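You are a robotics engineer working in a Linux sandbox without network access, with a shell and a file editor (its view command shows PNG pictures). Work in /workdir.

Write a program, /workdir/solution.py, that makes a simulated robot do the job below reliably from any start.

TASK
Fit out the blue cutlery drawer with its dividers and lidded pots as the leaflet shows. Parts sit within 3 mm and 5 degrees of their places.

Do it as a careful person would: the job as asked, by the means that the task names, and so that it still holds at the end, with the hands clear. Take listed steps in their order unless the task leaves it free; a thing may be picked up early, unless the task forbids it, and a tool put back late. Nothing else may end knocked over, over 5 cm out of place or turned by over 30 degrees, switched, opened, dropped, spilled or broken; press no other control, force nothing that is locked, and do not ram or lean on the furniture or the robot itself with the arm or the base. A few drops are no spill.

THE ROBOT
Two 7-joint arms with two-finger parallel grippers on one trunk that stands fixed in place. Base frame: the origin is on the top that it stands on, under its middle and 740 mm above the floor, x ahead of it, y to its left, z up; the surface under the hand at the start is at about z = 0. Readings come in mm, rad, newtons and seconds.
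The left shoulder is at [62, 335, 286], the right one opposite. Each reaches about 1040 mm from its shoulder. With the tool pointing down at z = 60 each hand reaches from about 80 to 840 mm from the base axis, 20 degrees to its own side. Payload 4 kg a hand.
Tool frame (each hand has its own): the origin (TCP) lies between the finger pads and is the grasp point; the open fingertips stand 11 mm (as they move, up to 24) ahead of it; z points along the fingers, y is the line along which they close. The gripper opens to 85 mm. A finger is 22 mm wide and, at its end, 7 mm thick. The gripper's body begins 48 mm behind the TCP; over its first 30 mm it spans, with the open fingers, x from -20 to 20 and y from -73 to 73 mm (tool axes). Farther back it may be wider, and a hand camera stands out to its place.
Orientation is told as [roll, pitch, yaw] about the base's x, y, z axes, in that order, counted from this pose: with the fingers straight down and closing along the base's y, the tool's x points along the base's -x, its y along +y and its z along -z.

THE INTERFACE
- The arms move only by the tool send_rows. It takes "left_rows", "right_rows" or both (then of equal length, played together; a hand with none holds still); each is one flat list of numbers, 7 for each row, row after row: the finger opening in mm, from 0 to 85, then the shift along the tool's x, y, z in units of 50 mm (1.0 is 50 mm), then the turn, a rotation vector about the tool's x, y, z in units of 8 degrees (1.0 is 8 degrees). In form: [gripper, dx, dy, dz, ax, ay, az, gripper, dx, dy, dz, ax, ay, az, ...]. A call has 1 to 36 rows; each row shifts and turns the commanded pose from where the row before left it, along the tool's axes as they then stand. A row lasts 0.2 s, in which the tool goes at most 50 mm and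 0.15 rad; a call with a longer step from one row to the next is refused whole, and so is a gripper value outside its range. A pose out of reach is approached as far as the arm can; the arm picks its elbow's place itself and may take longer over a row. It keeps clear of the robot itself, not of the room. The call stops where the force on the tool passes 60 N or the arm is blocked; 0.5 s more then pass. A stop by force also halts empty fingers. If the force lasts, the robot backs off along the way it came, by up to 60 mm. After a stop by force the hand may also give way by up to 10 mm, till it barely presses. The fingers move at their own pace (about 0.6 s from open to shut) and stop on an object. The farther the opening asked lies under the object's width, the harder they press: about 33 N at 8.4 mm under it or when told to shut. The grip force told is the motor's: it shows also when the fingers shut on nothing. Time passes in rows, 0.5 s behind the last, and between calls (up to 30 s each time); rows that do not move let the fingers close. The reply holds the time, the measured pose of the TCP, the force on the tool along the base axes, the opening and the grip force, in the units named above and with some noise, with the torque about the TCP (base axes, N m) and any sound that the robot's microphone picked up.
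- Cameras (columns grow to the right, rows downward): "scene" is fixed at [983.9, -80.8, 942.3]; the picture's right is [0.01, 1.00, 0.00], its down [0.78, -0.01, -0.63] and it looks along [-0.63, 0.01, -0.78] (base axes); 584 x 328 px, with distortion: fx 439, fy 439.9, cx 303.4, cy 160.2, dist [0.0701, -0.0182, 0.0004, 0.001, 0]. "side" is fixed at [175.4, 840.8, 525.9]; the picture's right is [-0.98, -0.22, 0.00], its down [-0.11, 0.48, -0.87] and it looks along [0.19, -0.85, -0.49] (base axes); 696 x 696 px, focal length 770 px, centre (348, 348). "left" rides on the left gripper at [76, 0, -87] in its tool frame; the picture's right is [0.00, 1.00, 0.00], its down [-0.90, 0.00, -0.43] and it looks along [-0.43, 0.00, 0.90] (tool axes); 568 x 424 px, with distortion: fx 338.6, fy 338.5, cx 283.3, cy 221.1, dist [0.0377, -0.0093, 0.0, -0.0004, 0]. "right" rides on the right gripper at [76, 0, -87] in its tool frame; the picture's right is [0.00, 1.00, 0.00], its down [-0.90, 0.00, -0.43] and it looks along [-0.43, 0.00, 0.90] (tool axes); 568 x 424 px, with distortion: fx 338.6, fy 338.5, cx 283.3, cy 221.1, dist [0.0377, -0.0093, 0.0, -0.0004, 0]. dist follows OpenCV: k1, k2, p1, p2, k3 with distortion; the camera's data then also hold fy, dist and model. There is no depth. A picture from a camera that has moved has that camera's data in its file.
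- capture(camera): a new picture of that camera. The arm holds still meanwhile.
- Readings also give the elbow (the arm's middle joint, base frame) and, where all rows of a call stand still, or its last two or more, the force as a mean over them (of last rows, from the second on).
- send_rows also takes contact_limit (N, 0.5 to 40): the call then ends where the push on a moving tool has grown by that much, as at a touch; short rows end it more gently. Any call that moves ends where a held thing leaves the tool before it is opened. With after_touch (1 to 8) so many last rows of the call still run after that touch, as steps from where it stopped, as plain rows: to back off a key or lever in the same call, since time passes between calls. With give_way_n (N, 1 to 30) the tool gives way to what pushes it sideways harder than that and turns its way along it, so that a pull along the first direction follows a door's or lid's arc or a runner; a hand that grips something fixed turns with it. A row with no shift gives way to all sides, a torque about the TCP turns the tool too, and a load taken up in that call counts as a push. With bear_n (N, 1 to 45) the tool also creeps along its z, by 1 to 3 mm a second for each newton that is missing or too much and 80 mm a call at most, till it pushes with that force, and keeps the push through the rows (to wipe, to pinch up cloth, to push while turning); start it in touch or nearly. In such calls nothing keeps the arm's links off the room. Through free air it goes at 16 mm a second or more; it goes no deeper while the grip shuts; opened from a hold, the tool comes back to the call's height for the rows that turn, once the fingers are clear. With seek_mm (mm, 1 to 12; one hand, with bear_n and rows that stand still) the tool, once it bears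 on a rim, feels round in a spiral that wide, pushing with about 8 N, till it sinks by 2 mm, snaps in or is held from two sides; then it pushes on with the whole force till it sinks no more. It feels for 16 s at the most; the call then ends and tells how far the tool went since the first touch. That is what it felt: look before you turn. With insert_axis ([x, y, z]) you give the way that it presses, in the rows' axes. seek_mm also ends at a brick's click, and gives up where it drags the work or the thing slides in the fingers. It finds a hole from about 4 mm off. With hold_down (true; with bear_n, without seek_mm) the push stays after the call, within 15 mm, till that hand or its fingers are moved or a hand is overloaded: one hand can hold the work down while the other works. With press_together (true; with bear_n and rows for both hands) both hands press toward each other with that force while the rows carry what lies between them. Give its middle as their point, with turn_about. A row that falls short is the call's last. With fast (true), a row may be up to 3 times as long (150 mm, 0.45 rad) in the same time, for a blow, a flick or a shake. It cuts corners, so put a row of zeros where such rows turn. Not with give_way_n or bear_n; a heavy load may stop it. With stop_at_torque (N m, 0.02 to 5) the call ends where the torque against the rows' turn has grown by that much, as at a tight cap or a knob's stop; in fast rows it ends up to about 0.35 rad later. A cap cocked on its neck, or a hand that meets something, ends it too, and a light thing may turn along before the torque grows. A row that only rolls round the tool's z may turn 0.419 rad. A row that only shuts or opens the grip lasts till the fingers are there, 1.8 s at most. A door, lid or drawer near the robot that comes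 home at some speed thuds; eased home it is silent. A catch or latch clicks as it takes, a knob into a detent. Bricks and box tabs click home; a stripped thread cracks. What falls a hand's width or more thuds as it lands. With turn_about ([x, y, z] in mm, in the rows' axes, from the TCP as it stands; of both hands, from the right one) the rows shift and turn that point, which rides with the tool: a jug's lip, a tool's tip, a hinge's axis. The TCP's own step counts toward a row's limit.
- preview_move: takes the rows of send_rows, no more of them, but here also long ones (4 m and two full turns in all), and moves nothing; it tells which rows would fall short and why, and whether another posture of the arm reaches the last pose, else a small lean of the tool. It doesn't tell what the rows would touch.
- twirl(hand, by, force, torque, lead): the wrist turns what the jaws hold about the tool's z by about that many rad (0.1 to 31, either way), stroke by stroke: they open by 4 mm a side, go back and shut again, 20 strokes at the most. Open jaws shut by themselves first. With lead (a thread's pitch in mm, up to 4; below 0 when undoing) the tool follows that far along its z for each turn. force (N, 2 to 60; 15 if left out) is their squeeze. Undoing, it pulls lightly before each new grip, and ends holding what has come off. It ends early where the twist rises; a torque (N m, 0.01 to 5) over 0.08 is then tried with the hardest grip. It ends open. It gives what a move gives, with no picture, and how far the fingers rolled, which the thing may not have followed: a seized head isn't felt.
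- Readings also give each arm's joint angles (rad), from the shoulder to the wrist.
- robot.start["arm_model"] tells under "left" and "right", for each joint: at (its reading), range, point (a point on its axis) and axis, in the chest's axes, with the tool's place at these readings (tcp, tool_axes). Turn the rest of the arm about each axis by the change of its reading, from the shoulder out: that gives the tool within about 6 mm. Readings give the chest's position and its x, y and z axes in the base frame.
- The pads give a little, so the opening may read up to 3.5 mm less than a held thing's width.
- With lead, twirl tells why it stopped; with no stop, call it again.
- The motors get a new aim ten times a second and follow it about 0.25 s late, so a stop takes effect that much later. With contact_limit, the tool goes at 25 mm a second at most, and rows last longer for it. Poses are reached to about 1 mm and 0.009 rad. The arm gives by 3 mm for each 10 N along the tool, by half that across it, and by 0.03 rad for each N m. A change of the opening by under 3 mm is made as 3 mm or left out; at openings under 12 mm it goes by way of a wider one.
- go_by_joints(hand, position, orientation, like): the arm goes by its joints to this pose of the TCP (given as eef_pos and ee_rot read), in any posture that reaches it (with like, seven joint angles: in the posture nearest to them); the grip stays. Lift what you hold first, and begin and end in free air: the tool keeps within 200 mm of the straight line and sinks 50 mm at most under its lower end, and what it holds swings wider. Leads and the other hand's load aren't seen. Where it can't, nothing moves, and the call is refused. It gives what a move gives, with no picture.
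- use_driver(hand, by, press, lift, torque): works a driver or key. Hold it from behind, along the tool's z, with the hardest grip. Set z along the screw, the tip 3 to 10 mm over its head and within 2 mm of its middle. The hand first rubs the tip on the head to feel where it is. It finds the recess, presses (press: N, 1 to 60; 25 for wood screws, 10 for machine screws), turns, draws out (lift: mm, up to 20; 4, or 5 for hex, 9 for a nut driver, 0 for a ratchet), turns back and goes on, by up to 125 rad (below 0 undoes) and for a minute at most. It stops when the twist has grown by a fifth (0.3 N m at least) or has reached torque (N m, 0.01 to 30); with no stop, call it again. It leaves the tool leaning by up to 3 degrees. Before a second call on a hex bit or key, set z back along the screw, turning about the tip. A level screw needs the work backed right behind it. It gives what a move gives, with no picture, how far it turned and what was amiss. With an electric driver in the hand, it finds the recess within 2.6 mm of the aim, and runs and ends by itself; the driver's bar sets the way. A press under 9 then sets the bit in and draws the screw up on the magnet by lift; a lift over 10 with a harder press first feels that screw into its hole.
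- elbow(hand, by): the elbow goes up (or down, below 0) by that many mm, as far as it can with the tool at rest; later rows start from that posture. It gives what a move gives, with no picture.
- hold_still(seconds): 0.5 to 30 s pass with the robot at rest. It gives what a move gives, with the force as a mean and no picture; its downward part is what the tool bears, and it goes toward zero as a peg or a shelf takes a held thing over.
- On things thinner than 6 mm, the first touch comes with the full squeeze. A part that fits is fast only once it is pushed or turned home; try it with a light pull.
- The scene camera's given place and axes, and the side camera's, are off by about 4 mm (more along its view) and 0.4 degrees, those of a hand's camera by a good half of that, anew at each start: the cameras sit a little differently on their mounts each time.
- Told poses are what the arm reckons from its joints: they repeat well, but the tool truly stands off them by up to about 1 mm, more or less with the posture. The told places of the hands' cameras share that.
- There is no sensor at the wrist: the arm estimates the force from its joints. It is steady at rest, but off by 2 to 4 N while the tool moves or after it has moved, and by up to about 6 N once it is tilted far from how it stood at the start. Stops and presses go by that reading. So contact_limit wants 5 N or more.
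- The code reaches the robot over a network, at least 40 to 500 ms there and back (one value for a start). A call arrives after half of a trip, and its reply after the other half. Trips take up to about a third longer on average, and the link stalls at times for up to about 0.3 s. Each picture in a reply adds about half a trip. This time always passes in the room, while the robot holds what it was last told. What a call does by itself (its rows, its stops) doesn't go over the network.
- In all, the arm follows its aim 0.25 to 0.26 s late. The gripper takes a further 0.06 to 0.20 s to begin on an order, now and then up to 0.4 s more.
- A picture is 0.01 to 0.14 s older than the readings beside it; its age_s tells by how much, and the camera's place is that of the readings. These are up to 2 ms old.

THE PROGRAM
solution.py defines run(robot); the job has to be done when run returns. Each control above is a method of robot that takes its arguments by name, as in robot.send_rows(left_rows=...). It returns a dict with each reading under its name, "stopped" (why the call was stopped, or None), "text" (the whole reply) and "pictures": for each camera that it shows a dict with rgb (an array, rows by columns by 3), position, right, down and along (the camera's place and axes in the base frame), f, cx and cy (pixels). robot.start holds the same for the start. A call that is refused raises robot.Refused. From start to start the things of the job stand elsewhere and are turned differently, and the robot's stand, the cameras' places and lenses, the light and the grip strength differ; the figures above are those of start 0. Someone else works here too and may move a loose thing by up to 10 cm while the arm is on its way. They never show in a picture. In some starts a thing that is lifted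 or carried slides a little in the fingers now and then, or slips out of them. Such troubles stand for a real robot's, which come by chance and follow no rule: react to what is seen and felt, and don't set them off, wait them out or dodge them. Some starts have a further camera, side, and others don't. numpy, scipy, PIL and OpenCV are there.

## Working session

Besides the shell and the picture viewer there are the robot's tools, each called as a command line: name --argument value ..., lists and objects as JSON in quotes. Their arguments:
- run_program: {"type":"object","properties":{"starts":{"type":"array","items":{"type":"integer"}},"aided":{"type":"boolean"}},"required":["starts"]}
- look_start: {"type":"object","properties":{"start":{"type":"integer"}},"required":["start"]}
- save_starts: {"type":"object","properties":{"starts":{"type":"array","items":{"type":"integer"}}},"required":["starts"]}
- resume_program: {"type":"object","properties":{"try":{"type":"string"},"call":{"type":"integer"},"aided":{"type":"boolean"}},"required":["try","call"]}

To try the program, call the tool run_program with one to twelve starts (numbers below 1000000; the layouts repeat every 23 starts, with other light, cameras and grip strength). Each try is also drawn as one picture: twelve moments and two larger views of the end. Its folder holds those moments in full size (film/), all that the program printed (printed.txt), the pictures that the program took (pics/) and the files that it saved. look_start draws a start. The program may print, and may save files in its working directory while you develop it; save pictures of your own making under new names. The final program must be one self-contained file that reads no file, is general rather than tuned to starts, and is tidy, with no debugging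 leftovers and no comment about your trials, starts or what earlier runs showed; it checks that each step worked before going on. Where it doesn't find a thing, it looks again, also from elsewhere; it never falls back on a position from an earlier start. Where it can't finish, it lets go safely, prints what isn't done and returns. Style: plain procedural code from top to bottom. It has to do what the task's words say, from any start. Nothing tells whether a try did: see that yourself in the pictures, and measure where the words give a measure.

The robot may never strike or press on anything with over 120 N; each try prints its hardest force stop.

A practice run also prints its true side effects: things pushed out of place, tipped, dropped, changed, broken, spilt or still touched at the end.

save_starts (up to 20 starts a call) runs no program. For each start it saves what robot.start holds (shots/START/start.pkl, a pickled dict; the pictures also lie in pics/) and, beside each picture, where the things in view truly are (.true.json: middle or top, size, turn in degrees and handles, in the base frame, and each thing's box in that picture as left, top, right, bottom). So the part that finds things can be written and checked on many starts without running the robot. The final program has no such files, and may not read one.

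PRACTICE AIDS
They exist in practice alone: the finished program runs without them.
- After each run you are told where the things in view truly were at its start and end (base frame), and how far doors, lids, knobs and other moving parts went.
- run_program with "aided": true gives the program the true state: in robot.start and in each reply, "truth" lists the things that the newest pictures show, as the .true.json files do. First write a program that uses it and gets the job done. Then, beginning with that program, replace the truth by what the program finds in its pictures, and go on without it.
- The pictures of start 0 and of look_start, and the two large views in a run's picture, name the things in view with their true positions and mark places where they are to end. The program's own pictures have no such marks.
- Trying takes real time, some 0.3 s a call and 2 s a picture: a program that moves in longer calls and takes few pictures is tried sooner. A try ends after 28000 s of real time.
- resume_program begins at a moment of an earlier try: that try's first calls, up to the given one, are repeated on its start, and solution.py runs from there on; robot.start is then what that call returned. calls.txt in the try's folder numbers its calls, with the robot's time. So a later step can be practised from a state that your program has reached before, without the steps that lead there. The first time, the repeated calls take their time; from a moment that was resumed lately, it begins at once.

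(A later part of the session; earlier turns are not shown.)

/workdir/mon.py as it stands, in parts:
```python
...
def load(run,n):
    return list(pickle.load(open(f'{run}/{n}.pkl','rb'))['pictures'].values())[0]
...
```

run_program --starts '[3,8,13,22,28,4,23,6,10,11,14,21]' --aided true

```text
start 3: the program ran to its end; ended at 108 s after 53 calls; force stops 0; side effects: none; picture: runs/010_start3/film.png
truly, at the start (base frame, mm): cross divider middle [310.0, 445.0, 23.0], turned 0.0 degrees; long divider middle [310.0, 400.0, 23.0], turned -180.0 degrees; long divider middle [310.0, 355.0, 23.0], turned -180.0 degrees; long divider middle [310.0, 310.0, 23.0], turned -180.0 degrees; short divider middle [220.0, -300.0, 23.0], turned -90.0 degrees; beech pot middle [217.0, -433.0, 32.0], turned 98.0 degrees; walnut lid middle [25.0, -229.0, 13.0], turned 37.0 degrees; short divider middle [270.0, -300.0, 23.0], turned -90.0 degrees; beech pot middle [327.0, -403.0, 32.0], turned -128.0 degrees; walnut lid middle [450.0, -234.0, 13.0], turned -56.0 degrees; cutlery drawer middle [316.0, 0.0, 40.0], turned 90.0 degrees; leaflet middle [631.0, -59.0, 133.0], turned -94.0 degrees
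truly, at the end (base frame, mm): cross divider middle [310.0, 445.0, 23.0], turned 0.0 degrees; long divider middle [310.0, 400.0, 23.0], turned -180.0 degrees; long divider middle [310.0, 355.0, 23.0], turned -180.0 degrees; long divider middle [310.0, 310.0, 23.0], turned -180.0 degrees; short divider middle [220.0, -300.0, 23.0], turned -90.0 degrees; beech pot middle [217.0, -433.0, 32.0], turned 98.0 degrees; walnut lid middle [25.0, -229.0, 13.0], turned 37.0 degrees; short divider middle [270.0, -300.0, 23.0], turned -90.0 degrees; beech pot middle [327.0, -403.0, 32.0], turned -128.0 degrees; walnut lid middle [450.0, -234.0, 13.0], turned -56.0 degrees
o 19.7 [1.016, 0.215, -0.04, 1.412, 0.241, 1.388, -1.082]
[294.30761318   1.33388818] 0.9111429568594235
cleft0 28.1 [0.922, 0.243, -0.037, 1.602, 0.01, 1.297, 0.613]
cleft1 32.5 [0.99, 0.349, -0.044, 1.744, -0.182, 1.033, 1.504]
cleft2 39.0 [0.93, 0.389, -0.007, 1.679, 0.035, 0.906, -0.171]
cleft3 45.2 [0.902, 0.312, 0.038, 1.798, 0.188, 1.051, -1.742]
cleft4 48.3 [1.175, 0.117, -0.003, 1.693, 0.257, 1.239, -1.251]
l0 53.6 [0.026, -0.22, 0.026, 1.995, 0.005, 1.161, -0.005]
l1 59.9 [0.103, -0.047, 0.089, 1.934, -0.086, 1.255, 1.583]
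cright0 71.0 [0.902, 0.25, -0.061, 1.593, 0.012, 1.3, 0.607]
cright1 75.2 [0.976, 0.351, -0.066, 1.74, -0.173, 1.028, 1.492]
cright2 81.7 [0.946, 0.391, 0.009, 1.677, 0.028, 0.904, -0.168]
cright3 87.9 [0.901, 0.318, 0.033, 1.791, 0.187, 1.058, -1.751]
cright4 91.1 [1.194, 0.124, 0.01, 1.686, 0.257, 1.243, -1.26]
r0 96.5 [0.934, -0.188, 0.0, 1.789, 0.002, 1.538, 0.026]
r1 100.4 [0.211, 0.03, 0.225, 1.63, -0.012, 1.216, 0.016]
r2 104.1 [-0.543, 0.058, 0.058, 1.599, -0.154, 1.271, 0.632]
r3 107.6 [-0.552, -0.147, 0.035, 1.756, 0.005, 1.534, -0.026]

start 8: the program ran to its end; ended at 116 s after 53 calls; force stops 0; side effects: none; picture: runs/010_start8/film.png
truly, at the start (base frame, mm): cross divider middle [310.0, 445.0, 23.0], turned 0.0 degrees; long divider middle [310.0, 400.0, 23.0], turned 180.0 degrees; long divider middle [310.0, 355.0, 23.0], turned 180.0 degrees; long divider middle [310.0, 310.0, 23.0], turned 180.0 degrees; short divider middle [220.0, -300.0, 23.0], turned -90.0 degrees; beech pot middle [400.0, -277.0, 32.0], turned 135.0 degrees; walnut lid middle [411.0, -557.0, 13.0], turned -4.0 degrees; short divider middle [270.0, -300.0, 23.0], turned -90.0 degrees; beech pot middle [387.0, -396.0, 32.0], turned -90.0 degrees; walnut lid middle [-7.0, -240.0, 13.0], turned 78.0 degrees; leaflet middle [623.0, -117.0, 133.0], turned -94.0 degrees; cutlery drawer middle [316.0, 0.0, 40.0], turned 90.0 degrees
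truly, at the end (base frame, mm): cross divider middle [310.0, 445.0, 23.0], turned 0.0 degrees; long divider middle [310.0, 400.0, 23.0], turned 180.0 degrees; long divider middle [310.0, 355.0, 23.0], turned 180.0 degrees; long divider middle [310.0, 310.0, 23.0], turned 180.0 degrees; short divider middle [220.0, -300.0, 23.0], turned -90.0 degrees; beech pot middle [400.0, -277.0, 32.0], turned 135.0 degrees; walnut lid middle [411.0, -557.0, 13.0], turned -4.0 degrees; short divider middle [270.0, -300.0, 23.0], turned -90.0 degrees; beech pot middle [387.0, -396.0, 32.0], turned -90.0 degrees; walnut lid middle [-7.0, -240.0, 13.0], turned 78.0 degrees
o 19.5 [1.059, 0.209, 0.016, 1.421, 0.227, 1.379, -1.07]
[2.89566353e+02 1.04824841e-01] 0.8464532818662236
cleft0 28.4 [0.932, 0.239, -0.035, 1.607, 0.009, 1.295, 0.604]
cleft1 33.1 [0.981, 0.346, -0.066, 1.751, -0.18, 1.026, 1.491]
cleft2 40.1 [0.974, 0.38, 0.035, 1.691, 0.023, 0.895, -0.168]
cleft3 47.0 [0.906, 0.305, 0.028, 1.806, 0.19, 1.049, -1.758]
cleft4 50.6 [1.199, 0.119, 0.005, 1.693, 0.257, 1.246, -1.265]
l0 56.5 [0.0, -0.216, 0.003, 1.991, 0.002, 1.161, 0.0]
l1 63.5 [0.063, -0.045, 0.054, 1.932, -0.089, 1.255, 1.592]
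cright0 75.3 [0.92, 0.241, -0.052, 1.604, 0.014, 1.297, 0.599]
cright1 80.0 [1.004, 0.344, -0.038, 1.751, -0.187, 1.026, 1.492]
cright2 87.0 [0.955, 0.38, 0.01, 1.693, 0.03, 0.892, -0.173]
cright3 93.8 [0.899, 0.311, 0.023, 1.799, 0.19, 1.056, -1.758]
cright4 97.6 [1.168, 0.12, -0.031, 1.691, 0.264, 1.246, -1.276]
r0 103.5 [0.895, -0.183, -0.026, 1.785, -0.005, 1.543, 0.038]
r1 107.9 [0.19, 0.033, 0.208, 1.625, -0.014, 1.22, 0.023]
r2 112.0 [-0.592, 0.058, 0.007, 1.6, -0.152, 1.267, 0.63]
r3 116.0 [-0.602, -0.147, -0.005, 1.756, -0.003, 1.532, -0.012]

start 13: the program ran to its end; ended at 123 s after 53 calls; force stops 0; side effects: none; picture: runs/010_start13/film.png
truly, at the start (base frame, mm): cross divider middle [310.0, 445.0, 23.0], turned 0.0 degrees; long divider middle [310.0, 400.0, 23.0], turned 180.0 degrees; long divider middle [310.0, 355.0, 23.0], turned 180.0 degrees; long divider middle [310.0, 310.0, 23.0], turned 180.0 degrees; short divider middle [220.0, -300.0, 23.0], turned -90.0 degrees; beech pot middle [401.0, -401.0, 32.0], turned 120.0 degrees; walnut lid middle [416.0, -532.0, 13.0], turned -51.0 degrees; short divider middle [270.0, -300.0, 23.0], turned -90.0 degrees; beech pot middle [54.0, -229.0, 32.0], turned 83.0 degrees; walnut lid middle [123.0, -417.0, 13.0], turned 96.0 degrees; cutlery drawer middle [316.0, 0.0, 40.0], turned 90.0 degrees; leaflet middle [620.0, 71.0, 133.0], turned -87.0 degrees
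truly, at the end (base frame, mm): cross divider middle [310.0, 445.0, 23.0], turned 0.0 degrees; long divider middle [310.0, 400.0, 23.0], turned 180.0 degrees; long divider middle [310.0, 355.0, 23.0], turned 180.0 degrees; long divider middle [310.0, 310.0, 23.0], turned 180.0 degrees; short divider middle [220.0, -300.0, 23.0], turned -90.0 degrees; beech pot middle [401.0, -401.0, 32.0], turned 120.0 degrees; walnut lid middle [416.0, -532.0, 13.0], turned -51.0 degrees; short divider middle [270.0, -300.0, 23.0], turned -90.0 degrees; beech pot middle [54.0, -229.0, 32.0], turned 83.0 degrees; walnut lid middle [123.0, -417.0, 13.0], turned 96.0 degrees
o 19.9 [1.065, 0.215, 0.017, 1.415, 0.229, 1.386, -1.073]
[294.78116588  -1.59699551] 0.9169047706008833
cleft0 29.2 [0.906, 0.251, -0.061, 1.592, 0.019, 1.3, 0.6]
cleft1 34.3 [0.998, 0.351, -0.038, 1.74, -0.183, 1.028, 1.503]
cleft2 41.8 [0.935, 0.393, -0.007, 1.674, 0.038, 0.906, -0.178]
cleft3 48.9 [0.883, 0.318, 0.009, 1.791, 0.197, 1.054, -1.761]
cleft4 52.9 [1.157, 0.126, -0.03, 1.682, 0.26, 1.244, -1.26]
l0 59.1 [-0.005, -0.22, 0.002, 1.993, -0.003, 1.161, 0.01]
l1 66.2 [0.044, -0.047, 0.033, 1.934, -0.087, 1.253, 1.581]
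cright0 78.7 [0.915, 0.246, -0.042, 1.597, 0.009, 1.302, 0.611]
cright1 83.9 [0.984, 0.347, -0.051, 1.745, -0.178, 1.03, 1.503]
cright2 91.4 [0.932, 0.387, -0.003, 1.681, 0.033, 0.902, -0.169]
cright3 98.5 [0.899, 0.312, 0.038, 1.796, 0.185, 1.054, -1.742]
cright4 102.6 [1.192, 0.115, 0.019, 1.695, 0.25, 1.236, -1.243]
r0 108.9 [0.897, -0.185, -0.021, 1.787, -0.007, 1.541, 0.04]
r1 113.8 [0.223, 0.035, 0.239, 1.623, -0.014, 1.223, 0.021]
r2 118.4 [-0.454, 0.058, 0.159, 1.6, -0.166, 1.274, 0.641]
r3 122.9 [-0.559, -0.148, 0.028, 1.759, 0.003, 1.531, -0.023]

start 22: the program ran to its end; ended at 107 s after 53 calls; force stops 0; side effects: none; picture: runs/010_start22/film.png
truly, at the start (base frame, mm): cross divider middle [360.0, 445.0, 23.0], turned 0.0 degrees; long divider middle [360.0, 400.0, 23.0], turned 180.0 degrees; long divider middle [360.0, 355.0, 23.0], turned 180.0 degrees; long divider middle [360.0, 310.0, 23.0], turned 180.0 degrees; short divider middle [270.0, -300.0, 23.0], turned -90.0 degrees; beech pot middle [496.0, -405.0, 32.0], turned 57.0 degrees; walnut lid middle [237.0, -377.0, 13.0], turned 177.0 degrees; short divider middle [320.0, -300.0, 23.0], turned -90.0 degrees; beech pot middle [117.0, -177.0, 32.0], turned 4.0 degrees; walnut lid middle [376.0, -419.0, 13.0], turned -52.0 degrees; cutlery drawer middle [366.0, 0.0, 40.0], turned 90.0 degrees; leaflet middle [674.0, 57.0, 133.0], turned -96.0 degrees
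truly, at the end (base frame, mm): cross divider middle [360.0, 445.0, 23.0], turned 0.0 degrees; long divider middle [360.0, 400.0, 23.0], turned 180.0 degrees; long divider middle [360.0, 355.0, 23.0], turned 180.0 degrees; long divider middle [360.0, 310.0, 23.0], turned 180.0 degrees; short divider middle [270.0, -300.0, 23.0], turned -90.0 degrees; beech pot middle [496.0, -405.0, 32.0], turned 57.0 degrees; walnut lid middle [237.0, -377.0, 13.0], turned 177.0 degrees; short divider middle [320.0, -300.0, 23.0], turned -90.0 degrees; beech pot middle [117.0, -177.0, 32.0], turned 4.0 degrees; walnut lid middle [376.0, -419.0, 13.0], turned -52.0 degrees
o 19.7 [0.99, 0.216, -0.073, 1.412, 0.246, 1.391, -1.086]
[340.24335879   1.52847471] 0.9072264096623434
cleft0 28.4 [0.812, 0.307, -0.072, 1.513, 0.024, 1.318, 0.686]
cleft1 32.6 [0.876, 0.401, -0.072, 1.663, -0.169, 1.073, 1.578]
cleft2 39.1 [0.853, 0.447, -0.002, 1.588, 0.014, 0.934, -0.075]
cleft3 45.3 [0.81, 0.377, 0.03, 1.698, 0.187, 1.075, -1.656]
cleft4 48.5 [1.018, 0.169, -0.058, 1.632, 0.255, 1.227, -1.147]
l0 53.4 [-0.003, -0.222, -0.002, 1.995, 0.002, 1.159, 0.002]
l1 59.6 [0.052, -0.047, 0.045, 1.934, -0.089, 1.253, 1.588]
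cright0 70.5 [0.833, 0.312, -0.047, 1.506, 0.017, 1.321, 0.688]
cright1 74.7 [0.892, 0.408, -0.063, 1.653, -0.171, 1.079, 1.573]
cright2 81.2 [0.852, 0.452, -0.01, 1.578, 0.017, 0.939, -0.079]
cright3 87.4 [0.798, 0.384, 0.003, 1.688, 0.195, 1.08, -1.674]
cright4 90.6 [1.042, 0.171, -0.031, 1.627, 0.248, 1.229, -1.143]
r0 95.7 [0.948, -0.188, 0.01, 1.789, 0.003, 1.538, 0.019]
r1 99.6 [0.187, 0.033, 0.202, 1.627, -0.014, 1.22, 0.017]
r2 103.2 [-0.576, 0.058, 0.028, 1.599, -0.159, 1.271, 0.637]
r3 106.7 [-0.583, -0.147, 0.012, 1.759, -0.003, 1.531, -0.012]

start 28: the program ran to its end; ended at 116 s after 53 calls; force stops 0; side effects: none; picture: runs/010_start28/film.png
truly, at the start (base frame, mm): cross divider middle [360.0, 395.0, 23.0], turned 0.0 degrees; long divider middle [360.0, 350.0, 23.0], turned 180.0 degrees; long divider middle [360.0, 305.0, 23.0], turned 180.0 degrees; long divider middle [360.0, 260.0, 23.0], turned 180.0 degrees; short divider middle [270.0, -350.0, 23.0], turned -90.0 degrees; beech pot middle [136.0, -432.0, 32.0], turned 11.0 degrees; walnut lid middle [480.0, -472.0, 13.0], turned 25.0 degrees; short divider middle [320.0, -350.0, 23.0], turned -90.0 degrees; beech pot middle [493.0, -606.0, 32.0], turned 34.0 degrees; walnut lid middle [169.0, -313.0, 13.0], turned -15.0 degrees; cutlery drawer middle [366.0, -50.0, 40.0], turned 90.0 degrees; leaflet middle [688.0, -126.0, 133.0], turned -86.0 degrees
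truly, at the end (base frame, mm): cross divider middle [360.0, 395.0, 23.0], turned 0.0 degrees; long divider middle [360.0, 350.0, 23.0], turned 180.0 degrees; long divider middle [360.0, 305.0, 23.0], turned 180.0 degrees; long divider middle [360.0, 260.0, 23.0], turned 180.0 degrees; short divider middle [270.0, -350.0, 23.0], turned -90.0 degrees; beech pot middle [136.0, -432.0, 32.0], turned 11.0 degrees; walnut lid middle [480.0, -472.0, 13.0], turned 25.0 degrees; short divider middle [320.0, -350.0, 23.0], turned -90.0 degrees; beech pot middle [493.0, -606.0, 32.0], turned 34.0 degrees; walnut lid middle [169.0, -313.0, 13.0], turned -15.0 degrees
o 20.2 [1.04, 0.215, -0.007, 1.412, 0.229, 1.388, -1.072]
[339.37620247 -48.65553282] 0.8942558146068736
cleft0 29.1 [0.911, 0.396, -0.035, 1.381, 0.019, 1.363, 0.62]
cleft1 33.8 [0.96, 0.489, -0.052, 1.522, -0.168, 1.117, 1.51]
cleft2 40.8 [0.916, 0.532, -0.012, 1.442, 0.04, 0.997, -0.161]
cleft3 47.5 [0.867, 0.457, 0.003, 1.571, 0.188, 1.138, -1.726]
cleft4 51.3 [1.096, 0.267, -0.038, 1.504, 0.257, 1.265, -1.196]
l0 57.0 [0.012, -0.218, 0.012, 1.995, 0.005, 1.159, -0.003]
l1 63.9 [0.075, -0.049, 0.072, 1.936, -0.093, 1.255, 1.59]
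cright0 74.9 [0.742, 0.23, -0.052, 1.618, 0.01, 1.297, 0.773]
cright1 79.6 [0.841, 0.321, -0.028, 1.784, -0.19, 1.049, 1.67]
cright2 86.6 [0.798, 0.37, 0.012, 1.71, -0.003, 0.883, 0.007]
cright3 93.3 [0.723, 0.311, 0.024, 1.799, 0.19, 1.026, -1.585]
cright4 97.0 [0.906, 0.073, -0.098, 1.742, 0.241, 1.197, -1.077]
r0 102.4 [0.89, -0.185, -0.031, 1.787, -0.003, 1.541, 0.033]
r1 107.0 [0.206, 0.033, 0.218, 1.627, -0.009, 1.22, 0.014]
r2 111.2 [-0.581, 0.058, 0.021, 1.597, -0.157, 1.271, 0.635]
r3 115.2 [-0.59, -0.148, 0.003, 1.759, 0.0, 1.527, -0.014]

start 4: the program ran to its end; ended at 111 s after 53 calls; force stops 0; side effects: none; picture: runs/010_start4/film.png
truly, at the start (base frame, mm): cross divider middle [360.0, 395.0, 23.0], turned 0.0 degrees; long divider middle [360.0, 350.0, 23.0], turned 180.0 degrees; long divider middle [360.0, 305.0, 23.0], turned 180.0 degrees; long divider middle [360.0, 260.0, 23.0], turned 180.0 degrees; short divider middle [270.0, -350.0, 23.0], turned -90.0 degrees; beech pot middle [172.0, -418.0, 32.0], turned -111.0 degrees; walnut lid middle [568.0, -429.0, 13.0], turned 56.0 degrees; short divider middle [320.0, -350.0, 23.0], turned -90.0 degrees; beech pot middle [195.0, -514.0, 32.0], turned 89.0 degrees; walnut lid middle [309.0, -499.0, 13.0], turned -97.0 degrees; cutlery drawer middle [366.0, -50.0, 40.0], turned 90.0 degrees; leaflet middle [683.0, -72.0, 133.0], turned -90.0 degrees
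truly, at the end (base frame, mm): cross divider middle [360.0, 395.0, 23.0], turned 0.0 degrees; long divider middle [360.0, 350.0, 23.0], turned 180.0 degrees; long divider middle [360.0, 305.0, 23.0], turned 180.0 degrees; long divider middle [360.0, 260.0, 23.0], turned 180.0 degrees; short divider middle [270.0, -350.0, 23.0], turned -90.0 degrees; beech pot middle [172.0, -418.0, 32.0], turned -111.0 degrees; walnut lid middle [568.0, -429.0, 13.0], turned 56.0 degrees; short divider middle [320.0, -350.0, 23.0], turned -90.0 degrees; beech pot middle [195.0, -514.0, 32.0], turned 89.0 degrees; walnut lid middle [309.0, -499.0, 13.0], turned -97.0 degrees; cross screwdriver middle [162.0, 920.0, 101.0], turned 0.0 degrees
o 19.8 [1.004, 0.215, -0.056, 1.414, 0.243, 1.386, -1.086]
[343.27206511 -49.82576971] 0.917583658902117
cleft0 28.6 [0.897, 0.403, -0.044, 1.372, 0.017, 1.363, 0.632]
cleft1 33.1 [0.953, 0.492, -0.054, 1.513, -0.164, 1.119, 1.515]
cleft2 39.8 [0.915, 0.539, -0.007, 1.429, 0.035, 1.004, -0.15]
cleft3 46.3 [0.871, 0.464, 0.014, 1.56, 0.183, 1.14, -1.721]
cleft4 49.8 [1.108, 0.274, -0.01, 1.496, 0.246, 1.265, -1.176]
l0 55.2 [0.003, -0.216, 0.009, 1.991, 0.0, 1.162, 0.007]
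l1 61.7 [0.08, -0.051, 0.072, 1.936, -0.089, 1.253, 1.59]
cright0 72.6 [0.714, 0.234, -0.077, 1.614, 0.019, 1.293, 0.775]
cright1 77.2 [0.836, 0.323, -0.023, 1.78, -0.192, 1.049, 1.679]
cright2 83.9 [0.796, 0.377, 0.026, 1.698, -0.016, 0.894, 0.019]
cright3 90.5 [0.709, 0.314, 0.016, 1.794, 0.195, 1.026, -1.581]
cright4 93.9 [0.934, 0.075, -0.063, 1.742, 0.244, 1.194, -1.072]
r0 99.1 [0.922, -0.188, -0.007, 1.791, -0.002, 1.538, 0.031]
r1 103.3 [0.236, 0.031, 0.251, 1.627, -0.014, 1.22, 0.017]
r2 107.3 [-0.546, 0.058, 0.061, 1.599, -0.161, 1.271, 0.637]
r3 111.2 [-0.55, -0.147, 0.033, 1.758, 0.007, 1.532, -0.03]

start 23: the program ran to its end; ended at 110 s after 53 calls; force stops 0; side effects: none; picture: runs/010_start23/film.png
truly, at the start (base frame, mm): cross divider middle [360.0, 395.0, 23.0], turned 0.0 degrees; long divider middle [360.0, 350.0, 23.0], turned 180.0 degrees; long divider middle [360.0, 305.0, 23.0], turned 180.0 degrees; long divider middle [360.0, 260.0, 23.0], turned 180.0 degrees; short divider middle [270.0, -350.0, 23.0], turned -90.0 degrees; beech pot middle [393.0, -601.0, 32.0], turned 95.0 degrees; walnut lid middle [384.0, -343.0, 13.0], turned 50.0 degrees; short divider middle [320.0, -350.0, 23.0], turned -90.0 degrees; beech pot middle [387.0, -474.0, 32.0], turned 83.0 degrees; walnut lid middle [498.0, -369.0, 13.0], turned 3.0 degrees; cutlery drawer middle [366.0, -50.0, 40.0], turned 90.0 degrees; leaflet middle [672.0, -162.0, 133.0], turned -96.0 degrees
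truly, at the end (base frame, mm): cross divider middle [360.0, 395.0, 23.0], turned 0.0 degrees; long divider middle [360.0, 350.0, 23.0], turned 180.0 degrees; long divider middle [360.0, 305.0, 23.0], turned 180.0 degrees; long divider middle [360.0, 260.0, 23.0], turned 180.0 degrees; short divider middle [270.0, -350.0, 23.0], turned -90.0 degrees; beech pot middle [393.0, -601.0, 32.0], turned 95.0 degrees; walnut lid middle [384.0, -343.0, 13.0], turned 50.0 degrees; short divider middle [320.0, -350.0, 23.0], turned -90.0 degrees; beech pot middle [387.0, -474.0, 32.0], turned 83.0 degrees; walnut lid middle [498.0, -369.0, 13.0], turned 3.0 degrees; cross screwdriver middle [162.0, 920.0, 101.0], turned 0.0 degrees
o 19.6 [1.011, 0.211, -0.049, 1.417, 0.241, 1.384, -1.086]
[340.67893881 -49.92661745] 0.9254478828231242
cleft0 28.3 [0.909, 0.4, -0.035, 1.377, 0.012, 1.361, 0.627]
cleft1 32.9 [0.965, 0.494, -0.047, 1.511, -0.164, 1.122, 1.508]
cleft2 39.5 [0.923, 0.534, -0.002, 1.44, 0.03, 0.997, -0.148]
cleft3 45.9 [0.883, 0.459, 0.021, 1.569, 0.185, 1.133, -1.728]
cleft4 49.4 [1.124, 0.271, -0.002, 1.499, 0.25, 1.265, -1.192]
l0 54.7 [0.019, -0.218, 0.023, 1.993, 0.002, 1.161, 0.003]
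l1 61.2 [0.093, -0.049, 0.084, 1.936, -0.089, 1.255, 1.592]
cright0 72.0 [0.749, 0.227, -0.044, 1.623, 0.01, 1.292, 0.778]
cright1 76.5 [0.836, 0.319, -0.03, 1.789, -0.194, 1.042, 1.677]
cright2 83.2 [0.813, 0.372, 0.038, 1.707, -0.014, 0.89, 0.014]
cright3 89.7 [0.719, 0.309, 0.019, 1.803, 0.199, 1.023, -1.588]
cright4 93.0 [0.904, 0.072, -0.099, 1.747, 0.248, 1.192, -1.082]
r0 98.1 [0.887, -0.185, -0.031, 1.787, -0.009, 1.541, 0.038]
r1 102.2 [0.201, 0.038, 0.215, 1.62, -0.012, 1.229, 0.017]
r2 106.1 [-0.541, 0.061, 0.063, 1.593, -0.155, 1.278, 0.634]
r3 109.8 [-0.546, -0.148, 0.038, 1.759, 0.005, 1.531, -0.023]

start 6: the program ran to its end; ended at 108 s after 53 calls; force stops 0; side effects: none; picture: runs/010_start6/film.png
truly, at the start (base frame, mm): cross divider middle [360.0, 445.0, 23.0], turned 0.0 degrees; long divider middle [360.0, 400.0, 23.0], turned 180.0 degrees; long divider middle [360.0, 355.0, 23.0], turned 180.0 degrees; long divider middle [360.0, 310.0, 23.0], turned 180.0 degrees; short divider middle [270.0, -300.0, 23.0], turned -90.0 degrees; beech pot middle [466.0, -460.0, 32.0], turned -176.0 degrees; walnut lid middle [281.0, -409.0, 13.0], turned 63.0 degrees; short divider middle [320.0, -300.0, 23.0], turned -90.0 degrees; beech pot middle [476.0, -241.0, 32.0], turned 2.0 degrees; walnut lid middle [308.0, -524.0, 13.0], turned 84.0 degrees; cutlery drawer middle [366.0, 0.0, 40.0], turned 90.0 degrees; leaflet middle [676.0, 59.0, 133.0], turned -88.0 degrees
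truly, at the end (base frame, mm): cross divider middle [360.0, 445.0, 23.0], turned 0.0 degrees; long divider middle [360.0, 400.0, 23.0], turned 180.0 degrees; long divider middle [360.0, 355.0, 23.0], turned 180.0 degrees; long divider middle [360.0, 310.0, 23.0], turned 180.0 degrees; short divider middle [270.0, -300.0, 23.0], turned -90.0 degrees; beech pot middle [466.0, -460.0, 32.0], turned -176.0 degrees; walnut lid middle [281.0, -409.0, 13.0], turned 63.0 degrees; short divider middle [320.0, -300.0, 23.0], turned -90.0 degrees; beech pot middle [476.0, -241.0, 32.0], turned 2.0 degrees; walnut lid middle [308.0, -524.0, 13.0], turned 84.0 degrees
o 19.9 [1.019, 0.211, -0.038, 1.421, 0.239, 1.379, -1.082]
[338.21832853   1.3177782 ] 0.9128957956509873
cleft0 28.7 [0.82, 0.304, -0.065, 1.517, 0.023, 1.316, 0.679]
cleft1 32.9 [0.902, 0.398, -0.051, 1.667, -0.173, 1.07, 1.576]
cleft2 39.5 [0.859, 0.443, -0.002, 1.595, 0.019, 0.929, -0.082]
cleft3 45.7 [0.819, 0.372, 0.038, 1.703, 0.18, 1.07, -1.655]
cleft4 49.0 [1.023, 0.164, -0.056, 1.637, 0.251, 1.227, -1.15]
l0 54.0 [0.005, -0.22, 0.007, 1.993, 0.002, 1.161, 0.002]
l1 60.2 [0.065, -0.049, 0.056, 1.937, -0.089, 1.251, 1.592]
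cright0 71.2 [0.84, 0.314, -0.044, 1.504, 0.017, 1.328, 0.679]
cright1 75.4 [0.904, 0.4, -0.045, 1.663, -0.182, 1.07, 1.581]
cright2 82.0 [0.855, 0.452, -0.014, 1.58, 0.024, 0.942, -0.091]
cright3 88.2 [0.801, 0.38, 0.005, 1.693, 0.195, 1.079, -1.67]
cright4 91.5 [1.019, 0.171, -0.066, 1.63, 0.258, 1.229, -1.155]
r0 96.6 [0.915, -0.185, -0.009, 1.785, -0.005, 1.543, 0.033]
r1 100.7 [0.166, 0.037, 0.182, 1.621, -0.014, 1.223, 0.019]
r2 104.3 [-0.6, 0.059, 0.003, 1.597, -0.157, 1.272, 0.637]
r3 108.0 [-0.607, -0.145, -0.01, 1.756, -0.003, 1.534, -0.014]

start 10: the program ran to its end; ended at 105 s after 53 calls; force stops 0; side effects: none; picture: runs/010_start10/film.png
truly, at the start (base frame, mm): cross divider middle [360.0, 395.0, 23.0], turned 0.0 degrees; long divider middle [360.0, 350.0, 23.0], turned 180.0 degrees; long divider middle [360.0, 305.0, 23.0], turned 180.0 degrees; long divider middle [360.0, 260.0, 23.0], turned 180.0 degrees; short divider middle [270.0, -350.0, 23.0], turned -90.0 degrees; beech pot middle [417.0, -545.0, 32.0], turned -168.0 degrees; walnut lid middle [189.0, -358.0, 13.0], turned 48.0 degrees; short divider middle [320.0, -350.0, 23.0], turned -90.0 degrees; beech pot middle [484.0, -319.0, 32.0], turned 172.0 degrees; walnut lid middle [216.0, -531.0, 13.0], turned -28.0 degrees; cutlery drawer middle [366.0, -50.0, 40.0], turned 90.0 degrees; leaflet middle [678.0, -137.0, 133.0], turned -88.0 degrees
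truly, at the end (base frame, mm): cross divider middle [360.0, 395.0, 23.0], turned 0.0 degrees; long divider middle [360.0, 350.0, 23.0], turned 180.0 degrees; long divider middle [360.0, 305.0, 23.0], turned 180.0 degrees; long divider middle [360.0, 260.0, 23.0], turned 180.0 degrees; short divider middle [270.0, -350.0, 23.0], turned -90.0 degrees; beech pot middle [417.0, -545.0, 32.0], turned -168.0 degrees; walnut lid middle [189.0, -358.0, 13.0], turned 48.0 degrees; short divider middle [320.0, -350.0, 23.0], turned -90.0 degrees; beech pot middle [484.0, -319.0, 32.0], turned 172.0 degrees; walnut lid middle [216.0, -531.0, 13.0], turned -28.0 degrees; cross screwdriver middle [162.0, 920.0, 101.0], turned 0.0 degrees
o 19.9 [1.009, 0.216, -0.051, 1.412, 0.243, 1.389, -1.084]
[340.02258393 -51.87129944] 0.8905320044676772
cleft0 28.3 [0.908, 0.407, -0.04, 1.365, 0.017, 1.374, 0.621]
cleft1 32.4 [0.972, 0.496, -0.04, 1.506, -0.169, 1.126, 1.508]
cleft2 38.8 [0.918, 0.538, -0.012, 1.433, 0.037, 1.0, -0.157]
cleft3 44.9 [0.883, 0.459, 0.021, 1.566, 0.182, 1.136, -1.728]
cleft4 48.1 [1.122, 0.276, -0.005, 1.492, 0.248, 1.269, -1.189]
l0 53.1 [0.003, -0.216, 0.005, 1.993, 0.002, 1.162, 0.007]
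l1 59.3 [0.047, -0.049, 0.037, 1.937, -0.089, 1.251, 1.592]
cright0 69.5 [0.73, 0.223, -0.065, 1.627, 0.017, 1.292, 0.773]
cright1 73.7 [0.831, 0.318, -0.037, 1.789, -0.188, 1.047, 1.674]
cright2 80.1 [0.792, 0.368, 0.017, 1.712, -0.01, 0.888, 0.019]
cright3 86.3 [0.71, 0.309, 0.014, 1.803, 0.195, 1.028, -1.578]
cright4 89.3 [0.93, 0.065, -0.066, 1.754, 0.241, 1.189, -1.068]
r0 94.1 [0.922, -0.188, -0.005, 1.791, 0.0, 1.539, 0.037]
r1 98.0 [0.23, 0.037, 0.248, 1.621, -0.016, 1.225, 0.024]
r2 101.6 [-0.483, 0.058, 0.127, 1.599, -0.166, 1.274, 0.644]
r3 105.1 [-0.59, -0.148, 0.009, 1.758, -0.003, 1.531, -0.01]

start 11: the program ran to its end; ended at 124 s after 53 calls; force stops 0; side effects: none; picture: runs/010_start11/film.png
truly, at the start (base frame, mm): cross divider middle [360.0, 345.0, 23.0], turned 0.0 degrees; long divider middle [360.0, 300.0, 23.0], turned 180.0 degrees; long divider middle [360.0, 255.0, 23.0], turned 180.0 degrees; long divider middle [360.0, 210.0, 23.0], turned 180.0 degrees; short divider middle [270.0, -400.0, 23.0], turned -90.0 degrees; beech pot middle [452.0, -453.0, 32.0], turned -113.0 degrees; walnut lid middle [298.0, -498.0, 13.0], turned -115.0 degrees; short divider middle [320.0, -400.0, 23.0], turned -90.0 degrees; beech pot middle [443.0, -587.0, 32.0], turned 155.0 degrees; walnut lid middle [172.0, -337.0, 13.0], turned 41.0 degrees; cutlery drawer middle [366.0, -100.0, 40.0], turned 90.0 degrees; leaflet middle [664.0, -162.0, 133.0], turned -90.0 degrees
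truly, at the end (base frame, mm): cross divider middle [360.0, 345.0, 23.0], turned 0.0 degrees; long divider middle [360.0, 300.0, 23.0], turned 180.0 degrees; long divider middle [360.0, 255.0, 23.0], turned 180.0 degrees; long divider middle [360.0, 210.0, 23.0], turned 180.0 degrees; short divider middle [270.0, -400.0, 23.0], turned -90.0 degrees; beech pot middle [452.0, -453.0, 32.0], turned -113.0 degrees; walnut lid middle [298.0, -498.0, 13.0], turned -115.0 degrees; short divider middle [320.0, -400.0, 23.0], turned -90.0 degrees; beech pot middle [443.0, -587.0, 32.0], turned 155.0 degrees; walnut lid middle [172.0, -337.0, 13.0], turned 41.0 degrees; electric cross screwdriver middle [78.0, 869.0, 159.0], turned 0.0 degrees
o 20.5 [1.077, 0.213, 0.038, 1.414, 0.218, 1.386, -1.059]
[339.64101095 -97.57183544] 0.9375255340519876
cleft0 29.9 [0.967, 0.496, -0.035, 1.223, 0.014, 1.422, 0.567]
cleft1 35.1 [1.016, 0.581, -0.051, 1.358, -0.157, 1.178, 1.447]
cleft2 42.6 [0.988, 0.621, 0.016, 1.281, 0.028, 1.07, -0.201]
cleft3 49.8 [0.946, 0.538, 0.026, 1.431, 0.171, 1.203, -1.77]
cleft4 54.0 [1.154, 0.375, -0.026, 1.349, 0.258, 1.325, -1.229]
l0 60.3 [0.01, -0.216, 0.016, 1.99, 0.002, 1.164, 0.007]
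l1 67.5 [0.08, -0.049, 0.068, 1.936, -0.086, 1.251, 1.581]
cright0 79.3 [0.609, 0.154, -0.098, 1.716, 0.017, 1.271, 0.855]
cright1 84.6 [0.771, 0.246, -0.01, 1.892, -0.197, 1.03, 1.766]
cright2 92.1 [0.707, 0.302, 0.01, 1.812, -0.024, 0.852, 0.101]
cright3 99.4 [0.639, 0.244, 0.042, 1.895, 0.195, 0.977, -1.494]
cright4 103.6 [0.756, -0.021, -0.148, 1.843, 0.22, 1.166, -0.977]
r0 109.3 [0.894, -0.187, -0.03, 1.789, -0.005, 1.538, 0.037]
r1 114.3 [0.154, 0.035, 0.169, 1.623, -0.014, 1.223, 0.016]
r2 118.8 [-0.443, 0.058, 0.164, 1.597, -0.161, 1.278, 0.639]
r3 123.5 [-0.553, -0.147, 0.033, 1.758, 0.005, 1.532, -0.026]

start 14: the program ran to its end; ended at 111 s after 53 calls; force stops 0; side effects: none; picture: runs/010_start14/film.png
truly, at the start (base frame, mm): cross divider middle [360.0, 395.0, 23.0], turned 0.0 degrees; long divider middle [360.0, 350.0, 23.0], turned 180.0 degrees; long divider middle [360.0, 305.0, 23.0], turned 180.0 degrees; long divider middle [360.0, 260.0, 23.0], turned 180.0 degrees; short divider middle [270.0, -350.0, 23.0], turned -90.0 degrees; beech pot middle [210.0, -278.0, 32.0], turned -70.0 degrees; walnut lid middle [263.0, -436.0, 13.0], turned -84.0 degrees; short divider middle [320.0, -350.0, 23.0], turned -90.0 degrees; beech pot middle [478.0, -435.0, 32.0], turned -84.0 degrees; walnut lid middle [496.0, -284.0, 13.0], turned -168.0 degrees; cutlery drawer middle [366.0, -50.0, 40.0], turned 90.0 degrees; leaflet middle [702.0, -64.0, 133.0], turned -89.0 degrees
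truly, at the end (base frame, mm): cross divider middle [360.0, 395.0, 23.0], turned 0.0 degrees; long divider middle [360.0, 350.0, 23.0], turned 180.0 degrees; long divider middle [360.0, 305.0, 23.0], turned 180.0 degrees; long divider middle [360.0, 260.0, 23.0], turned 180.0 degrees; short divider middle [270.0, -350.0, 23.0], turned -90.0 degrees; beech pot middle [210.0, -278.0, 32.0], turned -70.0 degrees; walnut lid middle [263.0, -436.0, 13.0], turned -84.0 degrees; short divider middle [320.0, -350.0, 23.0], turned -90.0 degrees; beech pot middle [478.0, -435.0, 32.0], turned -84.0 degrees; walnut lid middle [496.0, -284.0, 13.0], turned -168.0 degrees; cross screwdriver middle [162.0, 920.0, 101.0], turned 0.0 degrees
o 19.9 [1.047, 0.215, 0.0, 1.414, 0.23, 1.388, -1.072]
[340.16541672 -51.60755926] 0.9420679082461197
cleft0 28.5 [0.901, 0.407, -0.058, 1.367, 0.026, 1.37, 0.613]
cleft1 33.0 [0.96, 0.496, -0.059, 1.506, -0.159, 1.124, 1.496]
cleft2 39.6 [0.923, 0.538, -0.002, 1.433, 0.03, 1.002, -0.154]
cleft3 46.1 [0.885, 0.461, 0.024, 1.566, 0.18, 1.134, -1.726]
cleft4 49.5 [1.101, 0.274, -0.035, 1.494, 0.258, 1.271, -1.197]
l0 54.9 [-0.007, -0.218, -0.005, 1.993, 0.002, 1.161, -0.002]
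l1 61.4 [0.117, -0.047, 0.11, 1.934, -0.091, 1.257, 1.595]
cright0 72.4 [0.747, 0.222, -0.042, 1.63, 0.012, 1.286, 0.777]
cright1 76.8 [0.836, 0.316, -0.033, 1.792, -0.187, 1.038, 1.67]
cright2 83.6 [0.794, 0.37, 0.019, 1.71, -0.01, 0.89, 0.017]
cright3 90.1 [0.723, 0.305, 0.033, 1.805, 0.185, 1.021, -1.571]
cright4 93.5 [0.906, 0.066, -0.093, 1.751, 0.241, 1.19, -1.072]
r0 98.5 [0.895, -0.185, -0.026, 1.787, -0.003, 1.543, 0.037]
r1 102.7 [0.204, 0.031, 0.218, 1.627, -0.012, 1.218, 0.019]
r2 106.7 [-0.557, 0.059, 0.047, 1.595, -0.155, 1.276, 0.634]
r3 110.4 [-0.564, -0.148, 0.024, 1.759, 0.003, 1.531, -0.023]

start 21: the program ran to its end; ended at 120 s after 53 calls; force stops 0; side effects: none; picture: runs/010_start21/film.png
truly, at the start (base frame, mm): cross divider middle [310.0, 445.0, 23.0], turned 0.0 degrees; long divider middle [310.0, 400.0, 23.0], turned 180.0 degrees; long divider middle [310.0, 355.0, 23.0], turned 180.0 degrees; long divider middle [310.0, 310.0, 23.0], turned 180.0 degrees; short divider middle [220.0, -300.0, 23.0], turned -90.0 degrees; beech pot middle [145.0, -239.0, 32.0], turned 169.0 degrees; walnut lid middle [476.0, -349.0, 13.0], turned -78.0 degrees; short divider middle [270.0, -300.0, 23.0], turned -90.0 degrees; beech pot middle [449.0, -483.0, 32.0], turned -99.0 degrees; walnut lid middle [441.0, -247.0, 13.0], turned 96.0 degrees; leaflet middle [609.0, -26.0, 133.0], turned -88.0 degrees; cutlery drawer middle [316.0, 0.0, 40.0], turned 90.0 degrees
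truly, at the end (base frame, mm): cross divider middle [310.0, 445.0, 23.0], turned 0.0 degrees; long divider middle [310.0, 400.0, 23.0], turned 180.0 degrees; long divider middle [310.0, 355.0, 23.0], turned 180.0 degrees; long divider middle [310.0, 310.0, 23.0], turned 180.0 degrees; short divider middle [220.0, -300.0, 23.0], turned -90.0 degrees; beech pot middle [145.0, -239.0, 32.0], turned 169.0 degrees; walnut lid middle [476.0, -349.0, 13.0], turned -78.0 degrees; short divider middle [270.0, -300.0, 23.0], turned -90.0 degrees; beech pot middle [449.0, -483.0, 32.0], turned -99.0 degrees; walnut lid middle [441.0, -247.0, 13.0], turned 96.0 degrees
o 19.6 [0.991, 0.22, -0.075, 1.407, 0.248, 1.395, -1.093]
[296.32547607   4.4185972 ] 0.916825853542882
cleft0 28.8 [0.881, 0.241, -0.077, 1.606, 0.021, 1.295, 0.609]
cleft1 33.8 [0.986, 0.34, -0.038, 1.758, -0.187, 1.023, 1.517]
cleft2 41.0 [0.939, 0.386, 0.016, 1.684, 0.023, 0.902, -0.154]
cleft3 48.0 [0.894, 0.312, 0.038, 1.796, 0.187, 1.058, -1.731]
cleft4 51.9 [1.182, 0.115, 0.01, 1.696, 0.255, 1.237, -1.244]
l0 57.9 [0.003, -0.22, 0.01, 1.995, -0.002, 1.159, 0.01]
l1 64.9 [0.056, -0.049, 0.047, 1.936, -0.091, 1.251, 1.59]
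cright0 77.3 [0.908, 0.258, -0.061, 1.581, 0.019, 1.304, 0.595]
cright1 82.3 [0.998, 0.358, -0.037, 1.73, -0.182, 1.031, 1.504]
cright2 89.6 [0.937, 0.398, -0.002, 1.665, 0.03, 0.906, -0.168]
cright3 96.5 [0.876, 0.326, 0.0, 1.778, 0.201, 1.061, -1.763]
cright4 100.5 [1.189, 0.131, 0.012, 1.677, 0.25, 1.239, -1.246]
r0 106.6 [0.906, -0.185, -0.019, 1.785, -0.003, 1.541, 0.033]
r1 111.3 [0.161, 0.037, 0.173, 1.623, -0.009, 1.222, 0.016]
r2 115.6 [-0.569, 0.061, 0.033, 1.595, -0.155, 1.274, 0.632]
r3 119.9 [-0.578, -0.145, 0.016, 1.758, 0.0, 1.532, -0.017]
```

```bash
cd /workdir; cat > sv.py <<'E'
import pickle,cv2,numpy as np,sys
rows=[]
for st in sys.argv[1:]:
    d=pickle.load(open(f'runs/010_start{st}/survey.pkl','rb'))
    rows.append(np.hstack([cv2.resize(d[k][0]['rgb'][:,:,::-1].copy(),None,fx=.85,fy=.85,interpolation=cv2.INTER_AREA) for k in ['r0','r1','r2','r3']]))
cv2.imwrite('pics/a.png',np.vstack(rows))
E
python3 sv.py 3 8 13 22 4
```

```text
(no output)
```

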